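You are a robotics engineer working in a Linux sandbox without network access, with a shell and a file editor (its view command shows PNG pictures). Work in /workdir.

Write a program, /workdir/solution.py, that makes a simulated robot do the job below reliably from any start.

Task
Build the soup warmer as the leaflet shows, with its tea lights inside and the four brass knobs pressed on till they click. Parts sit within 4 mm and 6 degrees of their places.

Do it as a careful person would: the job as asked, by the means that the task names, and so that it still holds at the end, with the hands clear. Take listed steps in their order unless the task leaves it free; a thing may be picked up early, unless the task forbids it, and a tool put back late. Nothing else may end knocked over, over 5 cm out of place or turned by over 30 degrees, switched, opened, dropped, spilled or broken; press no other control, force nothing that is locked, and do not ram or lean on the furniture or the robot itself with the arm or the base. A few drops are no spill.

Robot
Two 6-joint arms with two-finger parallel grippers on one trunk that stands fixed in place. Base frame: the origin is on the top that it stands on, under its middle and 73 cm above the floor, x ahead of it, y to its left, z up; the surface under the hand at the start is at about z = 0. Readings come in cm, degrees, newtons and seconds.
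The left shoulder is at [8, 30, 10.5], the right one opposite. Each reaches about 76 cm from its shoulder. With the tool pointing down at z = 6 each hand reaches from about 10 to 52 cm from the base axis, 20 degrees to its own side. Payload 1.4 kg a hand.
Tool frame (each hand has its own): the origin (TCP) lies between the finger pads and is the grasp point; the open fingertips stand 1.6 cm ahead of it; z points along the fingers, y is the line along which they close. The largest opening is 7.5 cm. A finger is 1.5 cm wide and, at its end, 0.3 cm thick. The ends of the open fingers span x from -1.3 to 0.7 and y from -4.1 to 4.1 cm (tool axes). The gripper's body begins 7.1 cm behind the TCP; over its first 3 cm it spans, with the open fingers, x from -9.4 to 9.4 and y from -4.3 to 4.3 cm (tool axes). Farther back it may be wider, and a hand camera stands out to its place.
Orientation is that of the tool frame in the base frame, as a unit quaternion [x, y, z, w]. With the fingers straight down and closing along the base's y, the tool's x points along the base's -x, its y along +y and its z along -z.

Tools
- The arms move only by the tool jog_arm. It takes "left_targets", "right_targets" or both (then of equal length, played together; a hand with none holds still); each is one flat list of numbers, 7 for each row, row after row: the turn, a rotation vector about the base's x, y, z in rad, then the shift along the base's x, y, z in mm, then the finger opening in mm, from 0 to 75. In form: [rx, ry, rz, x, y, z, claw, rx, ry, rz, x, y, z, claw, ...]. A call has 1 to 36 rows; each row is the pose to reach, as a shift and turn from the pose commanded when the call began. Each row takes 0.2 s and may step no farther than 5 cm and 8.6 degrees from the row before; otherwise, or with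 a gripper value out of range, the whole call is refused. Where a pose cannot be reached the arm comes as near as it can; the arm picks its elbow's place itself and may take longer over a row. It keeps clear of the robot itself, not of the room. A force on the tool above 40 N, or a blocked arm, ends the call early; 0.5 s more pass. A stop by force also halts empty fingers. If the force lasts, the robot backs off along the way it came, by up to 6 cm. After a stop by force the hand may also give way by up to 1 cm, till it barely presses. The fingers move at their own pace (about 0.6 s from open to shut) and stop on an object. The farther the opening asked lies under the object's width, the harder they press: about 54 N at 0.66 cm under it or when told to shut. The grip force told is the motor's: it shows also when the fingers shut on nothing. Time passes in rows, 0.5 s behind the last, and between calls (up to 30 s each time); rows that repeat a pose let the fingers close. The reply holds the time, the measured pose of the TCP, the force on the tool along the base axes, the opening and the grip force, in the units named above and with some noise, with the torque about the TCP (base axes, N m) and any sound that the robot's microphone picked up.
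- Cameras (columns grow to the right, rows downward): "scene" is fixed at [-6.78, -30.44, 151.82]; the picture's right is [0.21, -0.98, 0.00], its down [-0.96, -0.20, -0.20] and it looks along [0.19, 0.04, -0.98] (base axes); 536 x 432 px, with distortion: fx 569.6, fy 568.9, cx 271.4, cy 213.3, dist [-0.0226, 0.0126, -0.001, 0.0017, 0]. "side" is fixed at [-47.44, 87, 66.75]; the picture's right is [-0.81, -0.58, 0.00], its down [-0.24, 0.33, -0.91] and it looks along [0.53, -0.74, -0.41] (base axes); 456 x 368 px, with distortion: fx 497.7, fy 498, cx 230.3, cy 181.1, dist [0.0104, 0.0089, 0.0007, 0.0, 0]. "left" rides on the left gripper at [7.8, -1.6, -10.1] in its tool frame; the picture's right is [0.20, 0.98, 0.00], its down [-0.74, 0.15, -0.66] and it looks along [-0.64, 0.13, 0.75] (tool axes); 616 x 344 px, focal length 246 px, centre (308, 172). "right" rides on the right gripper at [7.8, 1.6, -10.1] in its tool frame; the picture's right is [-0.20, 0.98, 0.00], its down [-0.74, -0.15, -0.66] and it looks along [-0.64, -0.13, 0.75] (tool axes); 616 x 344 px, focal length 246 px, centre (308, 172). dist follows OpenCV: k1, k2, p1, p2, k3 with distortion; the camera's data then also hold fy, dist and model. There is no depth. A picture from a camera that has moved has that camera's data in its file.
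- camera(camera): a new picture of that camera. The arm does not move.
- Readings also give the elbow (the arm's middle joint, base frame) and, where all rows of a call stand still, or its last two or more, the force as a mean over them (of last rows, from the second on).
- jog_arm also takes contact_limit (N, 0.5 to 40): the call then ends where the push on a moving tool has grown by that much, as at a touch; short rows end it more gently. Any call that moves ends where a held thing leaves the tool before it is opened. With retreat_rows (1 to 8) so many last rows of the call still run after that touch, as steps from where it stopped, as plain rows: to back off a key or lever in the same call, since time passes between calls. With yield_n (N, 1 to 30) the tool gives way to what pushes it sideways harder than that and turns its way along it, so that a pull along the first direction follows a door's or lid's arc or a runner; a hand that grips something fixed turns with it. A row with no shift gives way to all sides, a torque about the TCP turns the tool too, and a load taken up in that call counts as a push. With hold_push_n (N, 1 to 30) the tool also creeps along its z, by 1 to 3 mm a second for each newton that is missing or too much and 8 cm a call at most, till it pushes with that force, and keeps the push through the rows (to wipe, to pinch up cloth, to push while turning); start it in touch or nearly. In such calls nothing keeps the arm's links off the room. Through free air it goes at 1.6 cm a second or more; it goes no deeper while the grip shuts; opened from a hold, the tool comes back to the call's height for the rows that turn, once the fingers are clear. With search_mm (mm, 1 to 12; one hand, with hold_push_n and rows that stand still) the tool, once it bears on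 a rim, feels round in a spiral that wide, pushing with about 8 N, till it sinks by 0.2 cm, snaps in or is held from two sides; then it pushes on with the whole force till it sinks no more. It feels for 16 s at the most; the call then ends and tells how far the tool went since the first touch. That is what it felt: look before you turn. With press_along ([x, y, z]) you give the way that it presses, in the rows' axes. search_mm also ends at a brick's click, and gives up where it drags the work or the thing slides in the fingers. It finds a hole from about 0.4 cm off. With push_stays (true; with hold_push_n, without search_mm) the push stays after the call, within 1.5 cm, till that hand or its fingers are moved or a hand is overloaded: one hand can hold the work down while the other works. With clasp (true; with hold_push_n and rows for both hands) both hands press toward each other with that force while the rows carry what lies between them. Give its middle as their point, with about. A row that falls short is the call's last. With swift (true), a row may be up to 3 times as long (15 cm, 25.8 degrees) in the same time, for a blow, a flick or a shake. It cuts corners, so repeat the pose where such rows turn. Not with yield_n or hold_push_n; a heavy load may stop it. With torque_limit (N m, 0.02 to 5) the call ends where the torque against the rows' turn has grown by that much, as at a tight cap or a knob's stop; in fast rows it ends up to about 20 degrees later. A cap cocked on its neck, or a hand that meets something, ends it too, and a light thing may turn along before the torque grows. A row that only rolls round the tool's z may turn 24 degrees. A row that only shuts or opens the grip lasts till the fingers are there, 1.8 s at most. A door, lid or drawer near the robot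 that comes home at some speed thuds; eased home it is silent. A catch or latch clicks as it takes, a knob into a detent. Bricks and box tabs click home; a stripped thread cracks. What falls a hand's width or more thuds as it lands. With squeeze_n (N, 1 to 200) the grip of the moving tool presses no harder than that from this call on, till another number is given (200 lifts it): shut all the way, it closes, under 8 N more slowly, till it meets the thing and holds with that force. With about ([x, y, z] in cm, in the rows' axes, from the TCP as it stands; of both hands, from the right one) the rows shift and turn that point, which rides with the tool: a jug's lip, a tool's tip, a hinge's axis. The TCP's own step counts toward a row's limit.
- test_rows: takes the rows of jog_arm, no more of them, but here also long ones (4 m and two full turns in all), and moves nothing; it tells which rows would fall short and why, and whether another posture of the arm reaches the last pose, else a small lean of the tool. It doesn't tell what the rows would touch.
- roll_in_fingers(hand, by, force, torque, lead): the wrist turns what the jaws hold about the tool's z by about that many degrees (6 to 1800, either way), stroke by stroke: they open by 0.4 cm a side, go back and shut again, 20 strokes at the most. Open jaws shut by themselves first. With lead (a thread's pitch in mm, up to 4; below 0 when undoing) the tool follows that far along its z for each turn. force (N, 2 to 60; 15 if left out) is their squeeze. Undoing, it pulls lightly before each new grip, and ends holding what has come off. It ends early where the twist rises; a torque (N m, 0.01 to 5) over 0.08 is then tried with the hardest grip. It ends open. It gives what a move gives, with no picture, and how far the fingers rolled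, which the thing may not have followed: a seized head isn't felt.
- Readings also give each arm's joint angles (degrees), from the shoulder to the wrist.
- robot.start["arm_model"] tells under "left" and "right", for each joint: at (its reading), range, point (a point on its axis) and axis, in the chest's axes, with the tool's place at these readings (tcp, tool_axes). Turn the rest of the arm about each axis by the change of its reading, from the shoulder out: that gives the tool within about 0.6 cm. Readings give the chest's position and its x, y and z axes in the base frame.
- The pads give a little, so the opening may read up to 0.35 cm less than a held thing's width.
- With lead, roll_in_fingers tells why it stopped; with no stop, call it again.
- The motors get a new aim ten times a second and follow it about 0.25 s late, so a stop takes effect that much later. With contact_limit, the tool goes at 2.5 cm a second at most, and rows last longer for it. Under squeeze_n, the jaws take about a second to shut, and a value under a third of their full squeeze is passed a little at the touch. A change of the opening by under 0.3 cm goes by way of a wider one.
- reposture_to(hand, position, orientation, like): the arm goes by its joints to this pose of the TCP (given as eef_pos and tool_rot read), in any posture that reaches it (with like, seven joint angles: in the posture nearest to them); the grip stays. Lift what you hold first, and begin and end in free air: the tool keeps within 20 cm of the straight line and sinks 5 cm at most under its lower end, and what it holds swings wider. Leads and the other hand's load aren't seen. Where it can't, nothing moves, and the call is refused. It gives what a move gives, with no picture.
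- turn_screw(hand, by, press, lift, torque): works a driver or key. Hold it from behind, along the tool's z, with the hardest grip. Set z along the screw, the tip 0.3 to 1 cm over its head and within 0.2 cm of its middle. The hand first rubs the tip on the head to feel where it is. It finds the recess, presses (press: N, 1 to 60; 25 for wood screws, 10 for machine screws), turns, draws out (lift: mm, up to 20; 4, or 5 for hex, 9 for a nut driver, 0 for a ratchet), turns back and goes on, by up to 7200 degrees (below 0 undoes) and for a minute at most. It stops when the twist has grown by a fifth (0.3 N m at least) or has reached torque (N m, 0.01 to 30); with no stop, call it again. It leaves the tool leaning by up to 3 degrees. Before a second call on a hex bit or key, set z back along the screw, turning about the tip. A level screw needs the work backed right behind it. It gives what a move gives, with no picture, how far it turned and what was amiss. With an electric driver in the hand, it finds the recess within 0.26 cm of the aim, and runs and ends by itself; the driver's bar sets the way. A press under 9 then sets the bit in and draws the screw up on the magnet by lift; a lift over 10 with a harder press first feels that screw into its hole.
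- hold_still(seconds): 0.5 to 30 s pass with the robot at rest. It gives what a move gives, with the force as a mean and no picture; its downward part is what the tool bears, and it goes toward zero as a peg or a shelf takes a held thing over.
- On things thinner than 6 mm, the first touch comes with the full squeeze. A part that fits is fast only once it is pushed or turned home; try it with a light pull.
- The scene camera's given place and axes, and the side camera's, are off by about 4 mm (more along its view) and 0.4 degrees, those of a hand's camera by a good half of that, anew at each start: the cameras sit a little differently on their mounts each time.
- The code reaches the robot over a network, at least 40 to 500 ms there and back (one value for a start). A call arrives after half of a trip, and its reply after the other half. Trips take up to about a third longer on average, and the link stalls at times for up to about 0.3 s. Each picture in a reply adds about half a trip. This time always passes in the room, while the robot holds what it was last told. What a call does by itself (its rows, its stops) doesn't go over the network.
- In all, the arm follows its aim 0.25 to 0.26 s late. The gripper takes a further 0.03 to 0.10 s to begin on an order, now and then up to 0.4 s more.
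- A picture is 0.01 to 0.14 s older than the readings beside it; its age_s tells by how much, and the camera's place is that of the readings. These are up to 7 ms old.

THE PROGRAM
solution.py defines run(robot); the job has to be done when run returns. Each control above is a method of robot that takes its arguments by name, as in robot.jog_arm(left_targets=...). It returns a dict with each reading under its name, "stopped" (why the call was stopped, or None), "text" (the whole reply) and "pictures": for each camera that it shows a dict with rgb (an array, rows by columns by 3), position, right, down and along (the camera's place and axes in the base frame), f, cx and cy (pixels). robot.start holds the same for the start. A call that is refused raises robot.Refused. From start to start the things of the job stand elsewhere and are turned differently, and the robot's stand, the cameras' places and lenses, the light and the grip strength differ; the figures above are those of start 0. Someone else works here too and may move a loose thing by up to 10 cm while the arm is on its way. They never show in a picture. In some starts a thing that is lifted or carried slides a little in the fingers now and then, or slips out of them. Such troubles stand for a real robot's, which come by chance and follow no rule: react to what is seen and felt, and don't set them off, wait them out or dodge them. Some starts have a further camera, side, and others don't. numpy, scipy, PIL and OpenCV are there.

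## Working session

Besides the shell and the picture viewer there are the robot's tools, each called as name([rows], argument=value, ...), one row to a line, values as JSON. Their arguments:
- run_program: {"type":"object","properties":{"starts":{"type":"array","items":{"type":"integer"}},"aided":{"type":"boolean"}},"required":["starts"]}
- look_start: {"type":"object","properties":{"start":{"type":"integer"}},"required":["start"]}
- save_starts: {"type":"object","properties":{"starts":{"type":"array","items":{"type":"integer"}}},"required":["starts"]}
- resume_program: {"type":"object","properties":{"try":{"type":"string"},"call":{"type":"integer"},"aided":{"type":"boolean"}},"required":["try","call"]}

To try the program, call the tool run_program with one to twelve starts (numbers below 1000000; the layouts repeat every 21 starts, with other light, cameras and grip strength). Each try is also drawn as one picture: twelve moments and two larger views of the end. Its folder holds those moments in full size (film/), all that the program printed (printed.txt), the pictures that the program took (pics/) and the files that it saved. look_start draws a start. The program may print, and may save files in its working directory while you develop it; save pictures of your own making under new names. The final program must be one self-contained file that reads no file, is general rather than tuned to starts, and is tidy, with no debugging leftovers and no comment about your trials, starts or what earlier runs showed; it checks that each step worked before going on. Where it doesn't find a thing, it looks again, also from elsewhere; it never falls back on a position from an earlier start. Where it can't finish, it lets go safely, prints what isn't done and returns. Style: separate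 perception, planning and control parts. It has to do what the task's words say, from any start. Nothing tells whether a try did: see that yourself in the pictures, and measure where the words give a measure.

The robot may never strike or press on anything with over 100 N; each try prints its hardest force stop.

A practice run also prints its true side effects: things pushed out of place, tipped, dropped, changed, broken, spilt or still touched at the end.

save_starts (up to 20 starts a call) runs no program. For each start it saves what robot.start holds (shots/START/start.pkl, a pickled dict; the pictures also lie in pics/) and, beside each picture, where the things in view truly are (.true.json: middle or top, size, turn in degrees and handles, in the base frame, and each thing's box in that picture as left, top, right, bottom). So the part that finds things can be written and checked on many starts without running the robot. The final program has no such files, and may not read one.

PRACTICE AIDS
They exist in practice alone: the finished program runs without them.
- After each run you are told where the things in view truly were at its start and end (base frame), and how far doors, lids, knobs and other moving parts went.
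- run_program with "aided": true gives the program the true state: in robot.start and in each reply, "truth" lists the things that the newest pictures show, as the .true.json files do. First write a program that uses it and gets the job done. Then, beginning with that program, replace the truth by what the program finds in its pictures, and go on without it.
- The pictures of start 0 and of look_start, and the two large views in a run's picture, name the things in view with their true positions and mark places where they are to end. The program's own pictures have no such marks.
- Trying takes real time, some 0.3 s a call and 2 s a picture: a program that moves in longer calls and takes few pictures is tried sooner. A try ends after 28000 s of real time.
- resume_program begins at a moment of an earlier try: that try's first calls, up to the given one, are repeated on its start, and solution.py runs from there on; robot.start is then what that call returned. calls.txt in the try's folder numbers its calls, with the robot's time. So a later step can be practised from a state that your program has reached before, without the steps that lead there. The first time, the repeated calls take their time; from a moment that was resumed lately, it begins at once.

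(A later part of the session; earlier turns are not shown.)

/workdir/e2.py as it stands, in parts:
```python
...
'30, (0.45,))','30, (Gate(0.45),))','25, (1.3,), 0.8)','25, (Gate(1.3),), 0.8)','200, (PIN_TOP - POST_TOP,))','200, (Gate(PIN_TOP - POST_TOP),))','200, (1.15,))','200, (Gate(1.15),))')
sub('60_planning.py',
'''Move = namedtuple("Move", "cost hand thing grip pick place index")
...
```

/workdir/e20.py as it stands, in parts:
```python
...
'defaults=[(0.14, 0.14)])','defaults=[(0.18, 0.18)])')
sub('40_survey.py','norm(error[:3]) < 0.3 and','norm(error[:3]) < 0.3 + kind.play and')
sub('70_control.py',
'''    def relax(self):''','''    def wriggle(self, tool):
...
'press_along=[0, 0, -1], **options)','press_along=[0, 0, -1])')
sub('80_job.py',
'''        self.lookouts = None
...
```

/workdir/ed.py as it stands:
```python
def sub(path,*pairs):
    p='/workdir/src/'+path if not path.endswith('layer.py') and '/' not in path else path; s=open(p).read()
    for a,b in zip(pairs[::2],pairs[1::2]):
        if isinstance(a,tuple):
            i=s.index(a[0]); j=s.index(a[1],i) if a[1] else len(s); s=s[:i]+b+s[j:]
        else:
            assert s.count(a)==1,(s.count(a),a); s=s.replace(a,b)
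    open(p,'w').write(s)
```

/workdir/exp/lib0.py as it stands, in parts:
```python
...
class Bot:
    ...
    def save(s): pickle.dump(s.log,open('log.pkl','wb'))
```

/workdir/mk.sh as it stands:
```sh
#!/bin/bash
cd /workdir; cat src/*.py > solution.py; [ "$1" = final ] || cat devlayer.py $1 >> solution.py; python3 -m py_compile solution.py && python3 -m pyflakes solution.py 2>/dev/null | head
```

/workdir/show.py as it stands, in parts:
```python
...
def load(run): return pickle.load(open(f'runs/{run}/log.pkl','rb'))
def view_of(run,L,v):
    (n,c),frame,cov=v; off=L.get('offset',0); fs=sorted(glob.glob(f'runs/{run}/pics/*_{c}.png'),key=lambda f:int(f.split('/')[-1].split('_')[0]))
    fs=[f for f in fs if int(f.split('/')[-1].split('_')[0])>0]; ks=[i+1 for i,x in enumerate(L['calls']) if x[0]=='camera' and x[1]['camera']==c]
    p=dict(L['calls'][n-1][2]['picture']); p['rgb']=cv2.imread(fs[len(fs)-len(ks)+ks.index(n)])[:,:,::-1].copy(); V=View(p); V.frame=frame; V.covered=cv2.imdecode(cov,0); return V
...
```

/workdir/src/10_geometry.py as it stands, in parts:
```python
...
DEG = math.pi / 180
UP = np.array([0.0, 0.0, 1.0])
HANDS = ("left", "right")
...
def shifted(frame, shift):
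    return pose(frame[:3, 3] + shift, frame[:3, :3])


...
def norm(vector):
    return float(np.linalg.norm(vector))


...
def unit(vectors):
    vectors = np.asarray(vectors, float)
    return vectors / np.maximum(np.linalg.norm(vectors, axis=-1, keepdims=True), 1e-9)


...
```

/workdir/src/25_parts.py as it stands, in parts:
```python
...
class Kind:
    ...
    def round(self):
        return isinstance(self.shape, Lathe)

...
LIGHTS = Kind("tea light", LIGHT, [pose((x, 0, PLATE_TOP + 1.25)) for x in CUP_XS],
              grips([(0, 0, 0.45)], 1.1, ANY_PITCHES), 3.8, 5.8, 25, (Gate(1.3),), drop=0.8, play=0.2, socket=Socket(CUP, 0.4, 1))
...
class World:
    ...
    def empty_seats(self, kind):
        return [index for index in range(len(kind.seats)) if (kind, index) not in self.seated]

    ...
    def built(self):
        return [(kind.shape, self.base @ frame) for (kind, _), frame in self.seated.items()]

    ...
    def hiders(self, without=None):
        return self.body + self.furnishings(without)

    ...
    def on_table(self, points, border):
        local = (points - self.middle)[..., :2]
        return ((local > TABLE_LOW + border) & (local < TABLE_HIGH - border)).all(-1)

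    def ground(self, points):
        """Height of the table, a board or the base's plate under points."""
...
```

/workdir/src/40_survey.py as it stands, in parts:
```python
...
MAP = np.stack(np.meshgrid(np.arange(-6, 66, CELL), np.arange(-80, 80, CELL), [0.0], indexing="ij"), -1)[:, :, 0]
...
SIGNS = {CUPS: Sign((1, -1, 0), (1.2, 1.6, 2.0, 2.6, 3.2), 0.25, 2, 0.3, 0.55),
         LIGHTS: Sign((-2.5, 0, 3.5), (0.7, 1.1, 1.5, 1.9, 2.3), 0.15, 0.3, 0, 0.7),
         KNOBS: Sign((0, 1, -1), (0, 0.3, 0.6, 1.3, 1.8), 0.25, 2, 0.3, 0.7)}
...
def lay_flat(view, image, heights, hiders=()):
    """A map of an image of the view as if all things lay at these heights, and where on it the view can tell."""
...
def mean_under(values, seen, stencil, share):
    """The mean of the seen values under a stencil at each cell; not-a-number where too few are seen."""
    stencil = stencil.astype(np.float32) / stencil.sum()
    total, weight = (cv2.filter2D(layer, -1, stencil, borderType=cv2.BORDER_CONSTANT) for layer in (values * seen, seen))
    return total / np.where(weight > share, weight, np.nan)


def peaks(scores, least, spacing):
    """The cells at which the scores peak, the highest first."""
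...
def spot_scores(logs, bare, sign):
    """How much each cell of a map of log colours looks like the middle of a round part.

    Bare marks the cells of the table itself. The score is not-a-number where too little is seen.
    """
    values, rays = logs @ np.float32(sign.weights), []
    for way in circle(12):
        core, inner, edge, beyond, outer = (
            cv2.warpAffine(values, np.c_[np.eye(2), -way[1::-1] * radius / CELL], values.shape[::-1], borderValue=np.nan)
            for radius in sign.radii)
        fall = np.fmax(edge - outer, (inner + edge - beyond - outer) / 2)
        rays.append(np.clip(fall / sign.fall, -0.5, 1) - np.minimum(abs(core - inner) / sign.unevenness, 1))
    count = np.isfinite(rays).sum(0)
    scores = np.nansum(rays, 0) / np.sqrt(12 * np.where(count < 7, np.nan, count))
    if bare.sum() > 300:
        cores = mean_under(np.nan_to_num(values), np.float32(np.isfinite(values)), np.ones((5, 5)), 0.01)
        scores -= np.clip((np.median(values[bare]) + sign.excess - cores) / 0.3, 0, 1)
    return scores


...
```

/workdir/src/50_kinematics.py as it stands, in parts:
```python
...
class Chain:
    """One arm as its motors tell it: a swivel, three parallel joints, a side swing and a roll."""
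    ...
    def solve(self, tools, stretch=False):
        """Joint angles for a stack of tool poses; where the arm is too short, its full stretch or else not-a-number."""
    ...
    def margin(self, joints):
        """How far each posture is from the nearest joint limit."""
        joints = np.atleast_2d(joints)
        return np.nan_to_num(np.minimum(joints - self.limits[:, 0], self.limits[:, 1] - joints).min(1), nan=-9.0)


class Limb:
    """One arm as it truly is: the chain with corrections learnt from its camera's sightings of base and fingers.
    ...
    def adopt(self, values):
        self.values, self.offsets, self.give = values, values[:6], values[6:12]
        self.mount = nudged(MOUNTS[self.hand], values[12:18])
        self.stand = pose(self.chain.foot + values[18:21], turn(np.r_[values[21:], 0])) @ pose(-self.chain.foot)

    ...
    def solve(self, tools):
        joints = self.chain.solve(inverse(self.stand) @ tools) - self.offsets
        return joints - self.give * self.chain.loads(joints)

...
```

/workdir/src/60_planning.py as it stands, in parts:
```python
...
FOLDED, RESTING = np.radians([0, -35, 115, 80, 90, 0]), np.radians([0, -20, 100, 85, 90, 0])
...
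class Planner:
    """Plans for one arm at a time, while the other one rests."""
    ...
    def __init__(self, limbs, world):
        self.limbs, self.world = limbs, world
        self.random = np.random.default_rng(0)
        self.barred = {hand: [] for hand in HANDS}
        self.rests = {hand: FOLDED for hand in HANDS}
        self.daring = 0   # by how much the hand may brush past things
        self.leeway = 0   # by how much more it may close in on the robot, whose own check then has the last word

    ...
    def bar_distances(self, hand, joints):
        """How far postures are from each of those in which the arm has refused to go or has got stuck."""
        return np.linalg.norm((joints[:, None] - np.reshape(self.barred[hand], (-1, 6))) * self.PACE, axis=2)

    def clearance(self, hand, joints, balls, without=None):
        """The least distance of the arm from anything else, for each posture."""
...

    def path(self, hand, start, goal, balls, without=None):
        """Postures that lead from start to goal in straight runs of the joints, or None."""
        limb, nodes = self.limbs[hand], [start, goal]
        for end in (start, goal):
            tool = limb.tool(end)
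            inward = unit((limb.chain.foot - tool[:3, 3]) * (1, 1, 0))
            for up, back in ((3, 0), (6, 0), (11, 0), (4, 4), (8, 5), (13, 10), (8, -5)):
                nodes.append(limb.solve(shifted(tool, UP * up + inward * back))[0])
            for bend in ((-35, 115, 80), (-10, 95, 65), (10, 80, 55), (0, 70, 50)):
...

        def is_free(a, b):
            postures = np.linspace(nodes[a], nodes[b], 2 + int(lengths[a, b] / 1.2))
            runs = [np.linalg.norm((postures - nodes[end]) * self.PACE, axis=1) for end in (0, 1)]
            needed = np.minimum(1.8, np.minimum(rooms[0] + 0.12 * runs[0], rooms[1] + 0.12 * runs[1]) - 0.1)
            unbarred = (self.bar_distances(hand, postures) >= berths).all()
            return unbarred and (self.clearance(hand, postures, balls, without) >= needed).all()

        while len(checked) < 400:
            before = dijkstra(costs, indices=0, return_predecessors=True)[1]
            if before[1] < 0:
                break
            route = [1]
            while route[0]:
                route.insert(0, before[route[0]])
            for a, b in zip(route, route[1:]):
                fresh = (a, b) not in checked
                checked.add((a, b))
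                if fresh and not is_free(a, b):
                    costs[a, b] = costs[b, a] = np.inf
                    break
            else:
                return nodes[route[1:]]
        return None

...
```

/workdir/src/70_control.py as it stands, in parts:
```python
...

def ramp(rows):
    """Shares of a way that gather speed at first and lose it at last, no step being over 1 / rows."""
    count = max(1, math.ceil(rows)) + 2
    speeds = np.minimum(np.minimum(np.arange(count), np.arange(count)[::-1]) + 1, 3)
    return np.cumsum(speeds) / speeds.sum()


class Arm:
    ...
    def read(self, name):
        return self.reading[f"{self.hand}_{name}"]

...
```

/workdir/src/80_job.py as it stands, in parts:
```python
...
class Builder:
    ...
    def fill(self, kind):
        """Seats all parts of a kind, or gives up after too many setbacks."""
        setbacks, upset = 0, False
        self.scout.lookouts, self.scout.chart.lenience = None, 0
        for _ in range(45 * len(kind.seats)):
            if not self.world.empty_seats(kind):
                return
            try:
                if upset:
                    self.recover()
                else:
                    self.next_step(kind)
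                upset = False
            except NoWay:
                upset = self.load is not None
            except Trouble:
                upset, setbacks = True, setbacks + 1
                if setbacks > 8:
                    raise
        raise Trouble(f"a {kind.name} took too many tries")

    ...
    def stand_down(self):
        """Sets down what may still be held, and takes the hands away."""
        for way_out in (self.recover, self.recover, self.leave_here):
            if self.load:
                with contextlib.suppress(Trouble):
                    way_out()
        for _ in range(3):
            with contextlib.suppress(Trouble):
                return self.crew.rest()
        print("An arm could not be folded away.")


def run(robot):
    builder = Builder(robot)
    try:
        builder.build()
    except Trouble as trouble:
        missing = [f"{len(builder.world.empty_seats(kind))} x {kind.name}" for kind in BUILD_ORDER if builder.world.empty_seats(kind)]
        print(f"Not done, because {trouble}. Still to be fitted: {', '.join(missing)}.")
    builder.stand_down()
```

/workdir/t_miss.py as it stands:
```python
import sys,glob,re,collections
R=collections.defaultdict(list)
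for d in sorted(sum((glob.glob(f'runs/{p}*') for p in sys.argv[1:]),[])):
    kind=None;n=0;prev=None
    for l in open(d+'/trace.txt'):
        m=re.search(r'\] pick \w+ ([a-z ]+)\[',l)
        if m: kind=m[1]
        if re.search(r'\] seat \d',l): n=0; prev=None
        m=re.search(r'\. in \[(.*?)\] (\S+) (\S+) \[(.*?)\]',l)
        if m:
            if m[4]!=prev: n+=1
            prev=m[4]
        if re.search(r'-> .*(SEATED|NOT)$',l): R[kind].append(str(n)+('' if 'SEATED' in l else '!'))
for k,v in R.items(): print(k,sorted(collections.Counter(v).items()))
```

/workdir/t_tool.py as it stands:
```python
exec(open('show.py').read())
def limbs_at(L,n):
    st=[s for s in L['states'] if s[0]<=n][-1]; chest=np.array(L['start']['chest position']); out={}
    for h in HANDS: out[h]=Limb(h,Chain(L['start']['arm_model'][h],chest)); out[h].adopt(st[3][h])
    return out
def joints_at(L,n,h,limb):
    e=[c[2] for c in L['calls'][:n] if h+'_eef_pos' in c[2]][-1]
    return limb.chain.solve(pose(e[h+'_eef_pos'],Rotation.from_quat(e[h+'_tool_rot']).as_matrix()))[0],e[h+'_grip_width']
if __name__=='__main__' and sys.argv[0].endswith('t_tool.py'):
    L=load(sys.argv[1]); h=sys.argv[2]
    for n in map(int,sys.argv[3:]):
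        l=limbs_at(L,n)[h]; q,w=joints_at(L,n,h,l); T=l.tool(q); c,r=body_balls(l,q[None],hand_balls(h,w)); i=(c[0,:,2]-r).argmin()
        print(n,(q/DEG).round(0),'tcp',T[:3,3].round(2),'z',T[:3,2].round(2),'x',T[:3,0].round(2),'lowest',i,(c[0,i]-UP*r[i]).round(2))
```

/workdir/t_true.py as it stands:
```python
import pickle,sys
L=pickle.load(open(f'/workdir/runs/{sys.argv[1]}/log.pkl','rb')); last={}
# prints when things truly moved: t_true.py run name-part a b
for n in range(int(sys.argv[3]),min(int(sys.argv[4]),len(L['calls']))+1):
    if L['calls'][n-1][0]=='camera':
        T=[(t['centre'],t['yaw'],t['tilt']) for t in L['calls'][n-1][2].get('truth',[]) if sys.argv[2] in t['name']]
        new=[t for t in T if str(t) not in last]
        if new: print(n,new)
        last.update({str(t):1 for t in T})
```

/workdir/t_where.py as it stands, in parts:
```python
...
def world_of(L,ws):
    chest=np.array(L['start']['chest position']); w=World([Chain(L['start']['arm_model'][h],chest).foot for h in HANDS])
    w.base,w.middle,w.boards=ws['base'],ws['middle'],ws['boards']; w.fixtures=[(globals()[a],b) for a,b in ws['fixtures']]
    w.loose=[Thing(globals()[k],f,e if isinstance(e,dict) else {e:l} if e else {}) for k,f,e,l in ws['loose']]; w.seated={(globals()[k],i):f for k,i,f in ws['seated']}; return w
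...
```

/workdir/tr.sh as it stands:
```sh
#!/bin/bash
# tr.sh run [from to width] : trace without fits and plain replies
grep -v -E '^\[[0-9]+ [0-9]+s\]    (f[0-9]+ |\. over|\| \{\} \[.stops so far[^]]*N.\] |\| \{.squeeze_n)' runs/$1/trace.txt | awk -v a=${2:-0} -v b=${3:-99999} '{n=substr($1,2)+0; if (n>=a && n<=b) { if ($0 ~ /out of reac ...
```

```bash
cd /workdir; ./tr.sh 029_start74 560 716 120 | grep -v -E '\. (in|wriggle)|\|' | head -40; cat > t_z5.py <<'E'
exec(open('t_where.py').read().split("if sys.argv[0].endswith('t_where")[0])
L=load(sys.argv[1]); S=[s for s in L['states'] if s[1]=='travel' and s[0]>=int(sys.argv[2])][int(sys.argv[3])]
n,_,ws,vals,rests,(hand,start,goal,balls)=S; chest=np.array(L['start']['chest position'])
limbs={h:Limb(h,Chain(L['start']['arm_model'][h],chest)) for h in HANDS}
for h in HANDS: limbs[h].adopt(vals[h])
w=world_of(L,ws); P=Planner(limbs,w); P.rests=rests
print(n,hand,start/DEG,goal/DEG,limbs[hand].chain.limits.T/DEG); print(P.clearance(hand,np.array([start,goal]),balls))
print(P.path(hand,start,goal,balls))
tool=limbs[hand].tool(start); inward=unit((limbs[hand].chain.foot-tool[:3,3])*(1,1,0))
for up,back in ((3, 0), (6, 0), (11, 0), (4, 4), (8, 5), (13, 10), (8, -5)):
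    j=limbs[hand].solve(shifted(tool,UP*up+inward*back))[0]; print(up,back,(j/DEG).round(),P.clearance(hand,np.linspace(start,j,6),balls))
for c in L['calls'][-60:]:
    if c[0]=='test_rows' and 'every row' not in c[2]['text']: print(c[2]['text'][:400])
E
timeout 200 python3 t_z5.py 029_start74 756 0
```

```text
[566] confirm grate 0 left
[567] -> truth [30.0, -5.1, 8.1] y-94.0 T0 SEATED
[567] examine knob[26.1 -47.3 1.7]T0 right
[576] -> truth [25.2, -49.3, 1.8] y84.0 T0 knob[25.6 -48.7 2. ]T93r-0.17 knob[15.3 -30.5 0.8]T0 knob[17.4 -3.5 0.8]T0 kn
[576] examine knob[17.4 -3.5 0.8]T0 right
[583] -> truth [16.8, -4.4, 0.9] y-166.0 T0 knob[25.6 -48.7 2. ]T93r-0.17 knob[18. -4. 0.8]T0r+0.16 knob[15.3 -30.5 0.8]
[583] pick right knob[18. -4. 0.8]T0r c1.2 ->1 [25. -14.2 9.4]T0 pitch5
[596] seat 1
[613] confirm knob 1 right
[614] -> truth [23.8, -14.6, 9.4] y159.0 T0 SEATED
[614] examine knob[42. -14.9 0.8]T0 right
[622] -> truth [41.3, -14.9, 0.9] y170.0 T0 knob[25.6 -48.7 2. ]T93r-0.17 knob[42.3 -14.8 0.8]T0r-0.08 knob[15.3 -30.5 0
[622] pick right knob[42.3 -14.8 0.8]T0r c1.2 ->0 [35.8 -15.2 9.4]T0 pitch10
[635] seat 0
[654] confirm knob 0 right
[655] -> truth [34.8, -15.3, 9.4] y179.0 T0 SEATED
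[655] examine knob[15.3 -30.5 0.8]T0 right
[662] -> truth [14.0, -30.9, 0.9] y-153.0 T0 knob[25.6 -48.7 2. ]T93r-0.17 knob[14.5 -30.1 0.8]T0r+0.38
[662] pick right knob[25.6 -48.7 2. ]T93r c4.3 ->None [15. -3. 1.2]T90 pitch2
[673] set_down
[684] examine knob[15. -3. 1.2]T90r right
[690] -> truth [13.8, -3.3, 0.9] y-179.0 T0 knob[14.5 -30.1 0.8]T0r+0.38 knob[14.9 -2.9 0.8]T0r+0.22
[690] examine knob[14.9 -2.9 0.8]T0r left
[701] -> truth [13.8, -3.3, 0.9] y-179.0 T0 knob[14.5 -30.1 0.8]T0r+0.38 knob[15.1 -2.8 0.8]T0rl+0.22+0.10
[701] pick left knob[15.1 -2.8 0.8]T0rl c1.3 ->3 [26.5 5.7 9.4]T0 pitch10
[713] seat 3
756 right [114.93 -10.23 143.05  54.48 124.12 -78.  ] [ 85.19  -6.91 123.32  64.15  88.86 -54.56] [[-148.  -88.    2.  -88.    2. -118.]
 [ 173.  118.  175.   88.  178.  118.]]
[1.21 3.  ]
None
3 0 [115. -14. 138.  63. 124. -78.] [1.21 1.15 1.1  1.08 1.07 1.08]
6 0 [115. -16. 133.  71. 124. -78.] [1.21 1.03 0.92 0.87 0.91 1.03]
11 0 [114. -18. 123.  83. 124. -79.] [1.21 0.73 0.44 0.39 0.61 1.12]
4 4 [124. -20. 140.  73. 122. -67.] [1.21 2.05 2.92 2.75 1.93 1.1 ]
8 5 [127. -23. 133.  85. 122. -64.] [1.21 2.1  3.   2.36 1.6  1.12]
13 10 [145. -27. 124. 107. 116. -44.] [1.21 3.   2.38 1.42 1.14 0.28]
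8 -5 [106. -10. 123.  68. 125. -88.] [ 1.21 -0.12 -1.32 -2.32 -2.97 -3.11]
right hand would fall short: row 20, 21, 22, 23, 24, 25, 26, 27, 28, 29, 30, 31, 32, 33, 34, 35, 36 (row 20: joint 6 at its end (1 is at the shoulder); short by 1.0 cm and 138.0 degrees; another posture of the arm reaches the last pose)
```

```bash
cd /workdir; python3 - <<'E'
from ed import sub
sub('60_planning.py',('    def path(self, hand, start, goal, balls, without=None):','        while len(checked) < 400:'),'''    def waypoints(self, hand, start, goal):
        """Postures by way of which the arm might go from start to goal; these two come first."""
        limb, nodes = self.limbs[hand], list(self.trails[hand])
        for end in (start, goal):
            tool = limb.tool(end)
            inward = unit((limb.chain.foot - tool[:3, 3]) * (1, 1, 0))
            for up, back in ((3, 0), (6, 0), (11, 0), (2, 2), (4, 4), (8, 5), (13, 10), (8, -5)):
                nodes.append(limb.solve(shifted(tool, UP * up + inward * back))[0])
            for bend in ((-35, 115, 80), (-10, 95, 65), (10, 80, 55), (0, 70, 50)):
                nodes += [np.r_[end[0], np.radians(bend), 90 * DEG, roll] for roll in (0, end[5])]
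        low, high = np.sort([start[0], goal[0]]) + (-0.3, 0.3)
        nodes += list(self.random.uniform(np.r_[low, np.radians([-35, 55, 30, 65, -90])],
                                          np.r_[high, np.radians([25, 120, 85, 115, 90])], (40, 6)))
        return np.vstack([start, goal, np.array(nodes)[limb.chain.margin(nodes) > 2 * DEG]])

    def path(self, hand, start, goal, balls):
        """Postures that lead from start to goal in straight runs of the joints, or None."""
        for room in (1.8, 0.8):
            route = self.thread(hand, self.waypoints(hand, start, goal), balls, room)
            if route is not None:
                self.trails[hand] = route
                return route[1:]
        return None

    def thread(self, hand, nodes, balls, room):
        """The shortest way from the first node to the second that has this much room, or less only near its ends."""
        rooms = self.clearance(hand, nodes, balls)
        nodes = np.vstack([nodes[:2], nodes[2:][rooms[2:] > min(room - 0.3, *rooms[:2])]])
        lengths = np.linalg.norm((nodes[:, None] - nodes[None]) * self.PACE, axis=2)
        costs, checked = lengths + 4, set()
        berths = np.minimum(8, 0.9 * self.bar_distances(hand, nodes[:2]).min(0))

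        def is_free(a, b):
            postures = np.linspace(nodes[a], nodes[b], 2 + int(lengths[a, b] / 1.2))
            runs = [np.linalg.norm((postures - nodes[end]) * self.PACE, axis=1) for end in (0, 1)]
            needed = np.minimum(room, np.minimum(rooms[0] + 0.12 * runs[0], rooms[1] + 0.12 * runs[1]) - 0.1)
            unbarred = (self.bar_distances(hand, postures) >= berths).all()
            return unbarred and (self.clearance(hand, postures, balls) >= needed).all()

''','''                return nodes[route[1:]]
''','''                return nodes[route]
''','''        self.rests = {hand: FOLDED for hand in HANDS}
''','''        self.trails = {hand: [] for hand in HANDS}
        self.rests = {hand: FOLDED for hand in HANDS}
''')
E
./mk.sh; timeout 200 python3 t_z5.py 029_start74 756 0 | head -8; python3 t_miss.py 029; grep -c "cannot get" runs/029*/trace.txt runs/028*/trace.txt | grep -v ':0'; ./tr.sh 029_start77 0 2000 110 | grep -E 'pick|search|TROUB|miss' | sed -E 's/ c[0-9.]+//' | cut -c1-75 | head -70
```

```text
756 right [114.93 -10.23 143.05  54.48 124.12 -78.  ] [ 85.19  -6.91 123.32  64.15  88.86 -54.56] [[-148.  -88.    2.  -88.    2. -118.]
 [ 173.  118.  175.   88.  178.  118.]]
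[1.21 3.  ]
[[ 2.08 -0.27  2.48  1.11  2.16 -1.27]
 [ 2.01 -0.61  2.01  1.4   1.57 -1.36]
 [ 1.5  -0.21  2.15  1.22  1.55 -0.94]
 [ 1.49 -0.12  2.15  1.12  1.55 -0.95]]
3 0 [115. -14. 138.  63. 124. -78.] [1.21 1.15 1.1  1.08 1.07 1.08]
cup [('1', 33), ('2', 3)]
tea light [('1', 36)]
long tile [('1', 19), ('2', 3), ('3', 1), ('4', 1)]
short tile [('1', 22), ('2', 2)]
grate [('1', 10), ('2', 1), ('3', 1)]
knob [('0!', 1), ('1', 31), ('2', 9), ('3', 2), ('4', 2), ('6', 1), ('7', 1)]
runs/029_start67/trace.txt:1
runs/029_start70/trace.txt:4
runs/029_start73/trace.txt:4
runs/029_start74/trace.txt:187
runs/029_start75/trace.txt:10
runs/029_start76/trace.txt:3
runs/029_start77/trace.txt:11
runs/028_start53/trace.txt:13
runs/028_start54/trace.txt:10
runs/028_start63/trace.txt:1
[65] pick left cup[23.2 40.8 1.8]T0l ->1 [35.3 16.5 2.6]T0 pitch0
[103] pick left cup[27.2 50.1 1.8]T0l ->2 [35.5 28.6 2.6]T0 pitch0
[139] pick left cup[26.2 64.4 1.6]T24l ->0 [35.2 22.4 2.6]T0 pitch8
[176] pick left tl[6.1 48. 0.9]T0l ->0 [35.3 22.5 3. ]T0 pitch0
[209] pick left tl[20.5 62.5 1.8]T0l ->1 [35.1 16.5 3. ]T0 pitch5
[241] search tl
[294] search tl
[312] TROUBLE the right arm cannot get to a place
[364] search tl
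[366] TROUBLE the right arm cannot get to a place
[366] TROUBLE the right arm cannot get to a place
[366] TROUBLE the right arm cannot get to a place
[366] TROUBLE the right arm cannot get to a place
[366] TROUBLE the right arm cannot get to a place
[366] TROUBLE the right arm cannot get to a place
[366] TROUBLE the right arm cannot get to a place
[366] TROUBLE the right arm cannot get to a place
[366] TROUBLE the right arm cannot get to a place
[366] TROUBLE the right arm cannot get to a place
[420] pick left tl[16.2 23.7 0.9]T0l ->2 [35.6 28.6 3. ]T0 pitch0
[459] pick left long tile[37. -9.5 3.7]T0l ->1 [29.7 22.5 4.6]T0 pitch20
[508] pick left long tile[42.6 -9.6 3.7]T0l ->0 [41. 22.3 4.6]T0 pitch30
[569] pick left short tile[31.4 -2.6 3.7]T0l ->0 [35.2 12.5 4.6]T0 pitch15
[628] pick left short tile[31.2 -16.1 3.7]T0l ->1 [35.7 32.5 4.6]T0 pitch30
[681] pick left grate[38.1 50.3 2.4]T0l c-0.1 ->0 [35.4 22.4 8.1]T0 pitch10
[715] pick left knob[21.7 12.6 0.8]T0l ->3 [30.3 32.8 9.3]T0 pitch5
[758] pick left knob[34.9 4.1 1.7]T0l ->1 [29.5 12.5 9.4]T0 pitch10
[807] pick right knob[21.5 -31.3 0.8]T0r ->None [18. 9. 1.]T0 pitch10
[840] pick left knob[17.9 9.2 0.8]T0rl ->2 [41.2 32.3 9.4]T0 pitch10
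[988] pick right knob[28.9 -25. 1.1]T91r ->None [18. 9. 1.1]T10 pitch46
[1026] pick left knob[18. 9.1 0.8]T0rl ->0 [40.8 12.5 9.4]T0 pitch10
```

```bash
cd /workdir; ./tr.sh 029_start77 241 420 120 | grep -v TROUB | head -14;  ./tr.sh 029_start77 850 988 100 | head -40; OMP_NUM_THREADS=1 timeout 300 python3 t_where.py 029_start77 LIGHTS 16.2 23.7 0 412
```

```text
[241] -> truth [36.0, 16.8, 3.1] y175.0 T0 SEATED
[241] search tl
[245] ? (row 30: joint 4 at its end (1 is at the shoulder); short by 1.4 cm an
[249] ? (row 22: joint 4 at its end (1 is at the shoulder); short by 1.7 cm an
[278] -> tl[51. 42.7 0.8]T0
[278] examine tl[51. 42.7 0.8]T0 left
[287] -> truth [36.1, 22.5, 3.1] y-163.0 T0 tl[48.9 48.4 0.8]T0
[287] examine tl[48.9 48.4 0.8]T0 left
[294] -> truth [36.1, 22.5, 3.1] y-163.0 T0
[294] search tl
[306] -> tl[6.9 -19.7 0.8]T0
[306] examine tl[6.9 -19.7 0.8]T0 right
[311] ? (row 22: the arm would meet the robot's body; short by 0.2 cm and 3.0 
[312] ? (row 36: the arm would meet the robot's body; short by 0.6 cm and 5.0 
[851] seat 2
[874] . wriggle 0.56
[876] . in [0.4 -2. 9.8 0.9 -1.1 0.1] 0.45 0.98 [0. 0.]
[891] . wriggle 0.58
[893] . in [2.6 0.5 9.7 0.8 -0.8 -0.2] 0.45 0.97 [0.18 0.14]
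[908] . wriggle 0.68
[910] . in [2.7 0.1 10.2 -0.3 -1.7 -0.4] 0.45 1.02 [0.08 0.01]
[925] . wriggle 0.54
[927] . in [-2.4 -1.7 9.7 0.7 -1.4 -0.1] 0.45 0.97 [-0.25 -0.04]
[936] . wriggle 0.49
[938] . in [-0.2 2.6 10.1 0.5 -1.1 0.3] 0.45 1.01 [-0.09 0.22]
[957] . wriggle 0.8
[959] . in [5.3 -0.7 12.2 -0.3 -1. 0.1] 0.45 1.22 [0.44 0.06]
[972] . in [0.3 0.4 1.9 0.4 -0.1 -0.2] 0.45 0.19 [-0.12 -0.01]
[974] . in [0.3 0.2 -0.4 -0. 0.4 -0.3] -0.15 -0.04 [-0.12 -0.01]
[975] | {'hold_push_n': 20, 'press_along': [0, 0, -1]} ['heard: snap'] [-0.3, 0.5, 15.9] 2.03 58.2
[976] | {'hold_push_n': 2, 'press_along': [0, 0, -1]} [] [-5.3, -1.2, 7.6] 2.03 57.8
[979] confirm knob 2 left
[980] -> truth [41.9, 32.6, 9.4] y41.0 T0 SEATED
[980] examine knob[28.8 -25.4 0.8]T0 right
[988] -> truth [29.6, -24.9, 1.1] y1.0 T88 knob[28.9 -25. 1.1]T91r-0.08
[988] pick right knob[28.9 -25. 1.1]T91r c5.4 ->None [18. 9. 1.1]T10 pitch46
```

View /workdir/v/a.png

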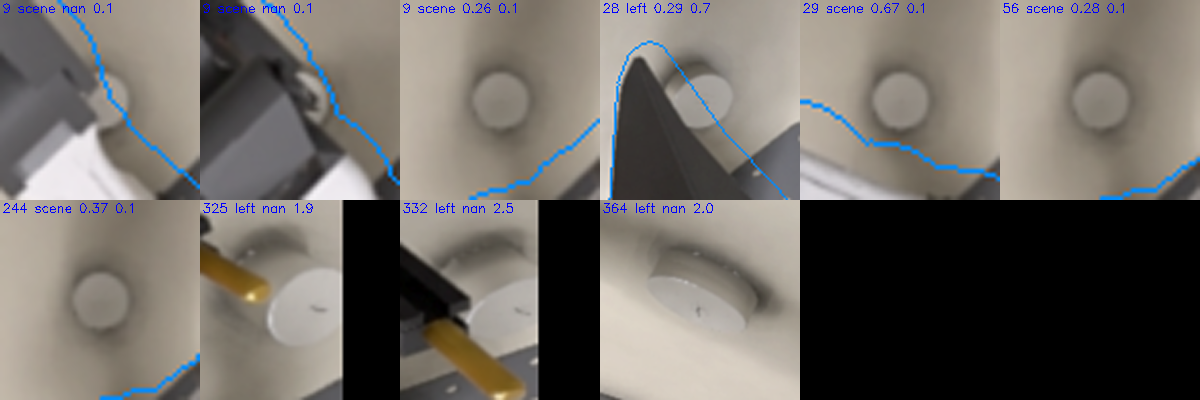

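```bash
cd /workdir; cat > t_z6.py <<'E'
exec(open('t_where.py').read().split("if sys.argv[0].endswith('t_where")[0])
rows=[]
for run in sorted(r[5:] for p in sys.argv[2:] for r in glob.glob(f'runs/{p}*')):
  L=load(run); sign=SIGNS[LIGHTS]
  allT=[t['centre'][:2] for c in L['calls'] for t in c[2].get('truth',[]) if t['name']=='tea light' and t['centre'][2]<2.2]; allT=np.unique(np.round(allT),axis=0)
  for n,pv,trust,ws,T in L['chart']:
    w=world_of(L,ws)
    if not w.empty_seats(LIGHTS): break
    v=view_of(run,L,pv); ground=w.ground(MAP); T=L['calls'][pv[0][0]-1][2].get('truth',[])
    colours,seen=lay_flat(v,v.colours,ground+1.5,[s for s in w.hiders() if not isinstance(s[0],Lathe)]+w.built()); seen&=w.on_table(MAP,.5)
    logs=np.where(seen[...,None],np.log(np.maximum(colours,0)+15),np.float32(np.nan)); bare=seen&(ground==0)
    raw=np.where(w.on_table(MAP,2),spot_scores(logs,bare&False,sign),np.nan)
    if bare.sum()<=300: continue
    med=np.median(logs[bare],0)
    for cell in peaks(raw,.35,2.5):
        p=MAP[cell]; core=np.nanmean(logs[cell[0]-2:cell[0]+3,cell[1]-2:cell[1]+3].reshape(-1,3),0)
        true=any(t['name']=='tea light' and norm(t['centre'][:2]-p[:2])<2.5 for t in T)
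        if not true and np.linalg.norm(allT-p[:2],axis=1).min()<4: continue
        rows.append(np.r_[true,pv[0][1]=='scene',raw[cell],core-med,ground[cell],int(run[9:]),n,p[:2]])
np.save(sys.argv[1],rows)
E
(OMP_NUM_THREADS=1 timeout 550 python3 t_z6.py /tmp/a.npy 028 027_start4 2>/dev/null &  OMP_NUM_THREADS=1 timeout 550 python3 t_z6.py /tmp/b.npy 029 027_start6 2>/dev/null; wait); python3 - <<'E'
import numpy as np
np.set_printoptions(precision=2,suppress=True,linewidth=200)
A=np.vstack([np.load('/tmp/a.npy'),np.load('/tmp/b.npy')]); A=A[np.isfinite(A).all(1)]
for sc in (1,0):
  B=A[A[:,1]==sc]; t=B[:,0]>0; print('scene' if sc else 'hand',t.sum(),(~t).sum())
  br=B[:,5]; ch=B[:,5]-B[:,3]
  for nm,x in (('raw',B[:,2]),('bright',br),('chroma',ch)): print(' ',nm,np.percentile(x[t],[1,5,25,50]),np.percentile(x[~t],[25,50,75,95,99]))
  for nm,pen in (('now',np.clip(-(br+2.5*ch)/.3,0,1)),('none',0*br),('cap.25',np.clip(-(br+2.5*ch)/.3,0,.25)),('half',np.clip(-(.4*br+2.5*ch)/.3,0,1)),('chroma',np.clip(-(2.5*ch)/.3,0,1)),('chr+',np.clip(-(.2*br+2.5*ch-.05)/.3,0,1))):
    s=B[:,2]-pen; print('  ',nm,[(int((s[t]<th).sum()),int((s[~t]>th).sum())) for th in (.7,.6,.5,.4)])
E
```

```text
scene 363 1165
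  raw [0.74 0.83 0.96 0.97] [0.61 0.63 0.66 0.74 0.81]
  bright [-0.25 -0.04  0.22  0.31] [-0.58 -0.44 -0.32 -0.04  0.18]
  chroma [0.03 0.05 0.08 0.09] [-0.36 -0.34 -0.01  0.18  0.21]
   now [(12, 4), (8, 26), (6, 61), (6, 88)]
   none [(2, 128), (1, 940), (0, 1162), (0, 1165)]
   cap.25 [(10, 4), (3, 31), (1, 99), (0, 466)]
   half [(2, 15), (1, 73), (0, 142), (0, 195)]
   chroma [(2, 33), (1, 193), (0, 314), (0, 352)]
   chr+ [(2, 17), (1, 99), (0, 146), (0, 192)]
hand 356 4212
  raw [0.41 0.58 0.84 0.94] [0.42 0.49 0.56 0.67 0.76]
  bright [-0.42 -0.24  0.06  0.2 ] [-0.52 -0.11  0.07  0.25  0.38]
  chroma [-0.11  0.03  0.06  0.08] [-0.32 -0.    0.02  0.17  0.19]
   now [(42, 21), (31, 140), (25, 551), (23, 1313)]
   none [(34, 131), (20, 620), (11, 1907), (3, 3505)]
   cap.25 [(42, 21), (27, 140), (18, 593), (13, 1527)]
   half [(40, 35), (29, 169), (20, 626), (14, 1505)]
   chroma [(34, 67), (22, 262), (14, 901), (8, 1909)]
   chr+ [(40, 56), (28, 194), (19, 606), (11, 1298)]
```

```bash
cd /workdir; python3 - <<'E'
from ed import sub
sub('40_survey.py',('        cores = mean_under(np.nan_to_num(values)','    return scores\n'),'''        tints = values - 0.6 * sum(sign.weights) * logs[..., 2]   # less swayed by shadow than the cue itself
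        cores = mean_under(np.nan_to_num(tints), np.float32(np.isfinite(tints)), np.ones((5, 5)), 0.01)
        scores -= np.clip((np.median(tints[bare]) + sign.excess - cores) / 0.3, 0, 1)
''')
E
./mk.sh; ./tr.sh 029_start72 0 2000 110 | grep -E 'pick|search|TROUB|miss' | sed -E 's/ c[0-9.]+//' | cut -c1-75 | head -40; ./tr.sh 029_start77 364 420 120 | grep -v TROUB | head; python3 t_true.py 029_start77 knob 851 975 | awk '{print $1,$2,$3,$4}' | tr -d '[](),' | tr '\n' ';'; cat t_k2.py | head -20
```

```text
[68] pick left cup[27.9 31.1 1.8]T0l ->2 [33.4 6.3 2.6]T0 pitch0
[99] pick left cup[27.8 40.1 1.8]T0l ->0 [33.5 0.5 2.6]T0 pitch5
[138] pick right cup[18.6 -2.1 0.9]T0r ->1 [33.9 -5.6 2.6]T0 pitch5
[178] pick left tl[21.7 5.7 0.9]T0l ->2 [33.2 6.2 3. ]T0 pitch5
[218] pick left tl[17.2 17.9 1.4]T16l ->0 [33.6 0.5 3. ]T0 pitch21
[248] search tl
[269] pick left tl[17.2 34.2 1.6]T17l ->None [24. 21. 1.9]T0 pitch36
[296] pick left tl[24. 20.5 1.8]T0l ->1 [33.9 -5.6 3. ]T0 pitch10
[328] pick right long tile[44.6 -29.9 3.7]T0r ->1 [28.2 0.1 4.6]T0 pitch5
[380] pick right long tile[39.2 -30.1 3.7]T0r ->0 [39.2 0.6 4.6]T0 pitch5
[474] pick right short tile[33.4 -36.9 3.7]T0r ->0 [34. -9.4 4.6]T0 pitch10
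[522] pick right short tile[33.5 -23.3 3.7]T0r ->1 [33.1 10.1 4.6]T0 pitch2
[595] pick left grate[38.8 31.1 2.4]T0l ->0 [33.8 0.4 8.1]T0 pitch10
[626] pick left knob[12.5 6. 0.8]T0l ->3 [27.7 10.1 9.4]T0 pitch5
[677] pick right knob[51.9 -23.9 0.8]T0r ->1 [28.6 -9.8 9.4]T0 pitch5
[712] pick right knob[13.8 -24.6 0.8]T0r ->0 [39.6 -9.5 9.4]T0 pitch25
[753] pick right knob[23.8 -12.6 0.8]T180lr ->None [15. 3. 1.2]T90 pitch40
[790] pick left knob[14.9 3.4 1.1]T90rl ->2 [38.8 10.4 9.3]T0 pitch50
[364] -> truth [36.1, 22.5, 3.1] y-163.0 T0
[364] search tl
[369] ? (row 34: joint 4 at its end (1 is at the shoulder); short by 2.4 cm an
[373] ? (row 33: joint 4 at its end (1 is at the shoulder); short by 1.8 cm an
[378] -> tl[10.2 -24.8 0.8]T0
[378] examine tl[10.2 -24.8 0.8]T0 right
[384] -> truth [36.0, 16.8, 3.1] y175.0 T0 tl[6.3 -18.5 0.8]T0
[384] examine tl[6.3 -18.5 0.8]T0 right
[391] -> truth [17.0, 24.0, 0.9] y-82.0 T0 tl[10.2 -24.8 0.8]T0
[391] examine tl[10.2 -24.8 0.8]T0 right
851 30.3 12.9 9.4;856 42.0 32.4 12.1;860 41.9 32.5 10.8;863 41.9 32.6 11.1;865 41.8 32.4 11.0;876 41.9 32.3 10.5;879 42.1 32.3 12.4;883 42.3 32.6 10.9;886 42.0 32.7 10.9;893 42.1 32.6 10.5;896 42.4 32.4 12.1;900 41.9 32.5 11.0;910 42.2 32.5 10.5;913 42.1 32.4 12.1;917 41.7 32.5 11.0;921 41.7 32.4 10.8;923 41.8 32.3 10.7;927 41.7 32.4 10.5;930 41.7 32.3 12.2;933 41.8 32.6 11.1;938 41.8 32.7 10.5;941 41.8 32.6 12.2;946 42.3 32.6 10.9;951 42.6 32.4 10.7;953 42.4 32.5 10.8;959 42.4 32.4 10.5;962 42.3 32.4 12.2;965 41.8 32.4 11.1;972 41.9 32.6 9.7;974 41.9 32.5 9.5;exec(open('t_kn.py').read().split("if sys.argv[0].endswith('t_kn")[0])
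L,out=rows(sys.argv[1]); a,b=int(sys.argv[2]),int(sys.argv[3]); R={r[0]:r for r in out}
for n in range(a,b+1):
    c,k,e=L['calls'][n-1]
    if c=='camera' and n in R:
        r=R[n]; pin=np.r_[np.sign(r[3][:2])*(10,5.5),9.35]; T=[t for t in e['truth'] if 'knob' in t['name']]; t=max(T,key=lambda t:t['centre'][2])
        print(n,'   CAM seen',((r[3]-pin)*10).round(1),'true',((r[4]-pin)*10).round(1),'tilt',t['tilt'])
    elif c=='jog_arm':
        h='left' if 'left_targets' in k else 'right'; r=np.reshape(k[h+'_targets'],(-1,7)); print(n,len(r),r[-1,3:6].round(1),'pos',(np.array(e[h+'_eef_pos'])*10).round(1),'F',e[h+'_force'])
```

```bash
cd /workdir; python3 - <<'E'
from ed import sub
sub('80_job.py','''            except Trouble:
                upset, setbacks''','''            except SETBACKS:
                upset, setbacks''','''    except Trouble as trouble:''','''    except SETBACKS as trouble:''','''                with contextlib.suppress(Trouble):
                    way_out()''','''                with contextlib.suppress(*SETBACKS):
                    way_out()''','''            with contextlib.suppress(Trouble):
                return''','''            with contextlib.suppress(*SETBACKS):
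                return''')
sub('70_control.py','''def ramp(rows):''','''SETBACKS = (Trouble, ValueError, IndexError, cv2.error)   # the last three come of a fit or a plan with no solution


def ramp(rows):''')
E
./mk.sh; awk 'length>120{print FILENAME":"FNR": "length}' src/*.py | wc -l; awk 'length>120{print FILENAME":"FNR":"$0}' src/[1-4]*.py | cut -c5-
```

```text
43
20_shapes.py:19:        self.drums, self.marks, self.spacing, self.glance, self.rounding = list(drums), list(marks), spacing, glance, rounding
20_shapes.py:150:        super().__init__([block((half, 0.25, 2.8), look="white")], marks=marks, spacing=0.25, glance=0.08, rounding=0.12)
20_shapes.py:152:        self.red = np.any([np.linalg.norm((carry(each, (self.face - (x, 0.25, 0))[:, [0, 2, 1]]) - (1, 0, 0)) / petal, axis=1) < 1
25_parts.py:14:        boxes.append(((sx * (PIN_X + x0), sy * (PIN_Y + y0), 1.66), (sx * (PIN_X + x1), sy * (PIN_Y + y1), POST_TOP), "dark"))
25_parts.py:44:KEEP_OUT = Shape([((-90, -99, 0), (90, TABLE_LOW[1], 99), ""), ((-90, TABLE_HIGH[1] + 9, 0), (90, 120, 18), "")], spacing=99)
25_parts.py:54:Gate = namedtuple("Gate", "height capture", defaults=[(0.18, 0.18)])   # over the seat; how far off in x and y a part passes
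25_parts.py:55:Socket = namedtuple("Socket", "shape depth trust")   # what takes a part, how far under its seat, and how much a sight of it counts
25_parts.py:101:              grips([(0, 0, 0.45)], 1.1, ANY_PITCHES), 3.8, 5.8, 25, (Gate(1.3),), drop=0.8, play=0.2, socket=Socket(CUP, 0.4, 1))
25_parts.py:109:             grips([(0, 0, 0.25), (0, 0, 0.55)], 0.95, ANY_PITCHES), 2.16, 3.8, 200, (Gate(1.15),), socket=Socket(PIN, 0.65, 0.5))
25_parts.py:152:        return Assembly([(BASE, pose())] + snug, ("white", "stripe")), others + [(t.kind.shape, t.frame) for t in self.loose]
30_views.py:134:        slopes, offsets, found = zip(*(view.edges(shape, shifted(frame, shift), reach, hiders) for view, shift in zip(views, shifts)))
40_survey.py:32:    total, weight = (cv2.filter2D(layer, -1, stencil, borderType=cv2.BORDER_CONSTANT) for layer in (values * seen, seen))
40_survey.py:57:        scores.append(np.nan_to_num(mean_under(values, seen, inside, 0.6) - mean_under(values, seen, round_it, 0.5), nan=-9))
40_survey.py:77:            cv2.warpAffine(values, np.c_[np.eye(2), -way[1::-1] * radius / CELL], values.shape[::-1], borderValue=np.nan)
40_survey.py:114:                self.blends[kind] = np.where(np.isnan(old), new, np.where(np.isnan(new), old, old + trust * (new - old)))
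40_survey.py:159:                room = min(shape.distance(carry(inverse(other), frame[None, :3, 3]))[0] for shape, other in world.furnishings())
40_survey.py:161:                if room > 0.4 * kind.shape.high[0] and misses < 2 and len(world.of_kind(kind)) < len(world.empty_seats(kind)):
40_survey.py:221:    world.loose += [Thing(LONG_TILES if half > 7 else SHORT_TILES, rack @ pose((x, y, 0))) for x, y, half in RACK_PLACES]
40_survey.py:265:    found = fit(socket.shape, base @ drawn, [view], (0.2, 0.2, 0.02, 0.01, 0.01, 0.01), 5, hiders + [(kind.shape, part)])
40_survey.py:276:        guess = shifted(pinch, -rise(tool) * sag) @ pose(rotation=turn([0, swing * DEG, 0])) @ inverse(pinch) @ tool @ held
40_survey.py:287:    fits = [(0, fit(shape, tool @ held, [view], (0.12, 0.05, 0.12, 0.6, 1.5, 0.6), 5, hiders, pinch)), (5, slipped(0, 0))]
```

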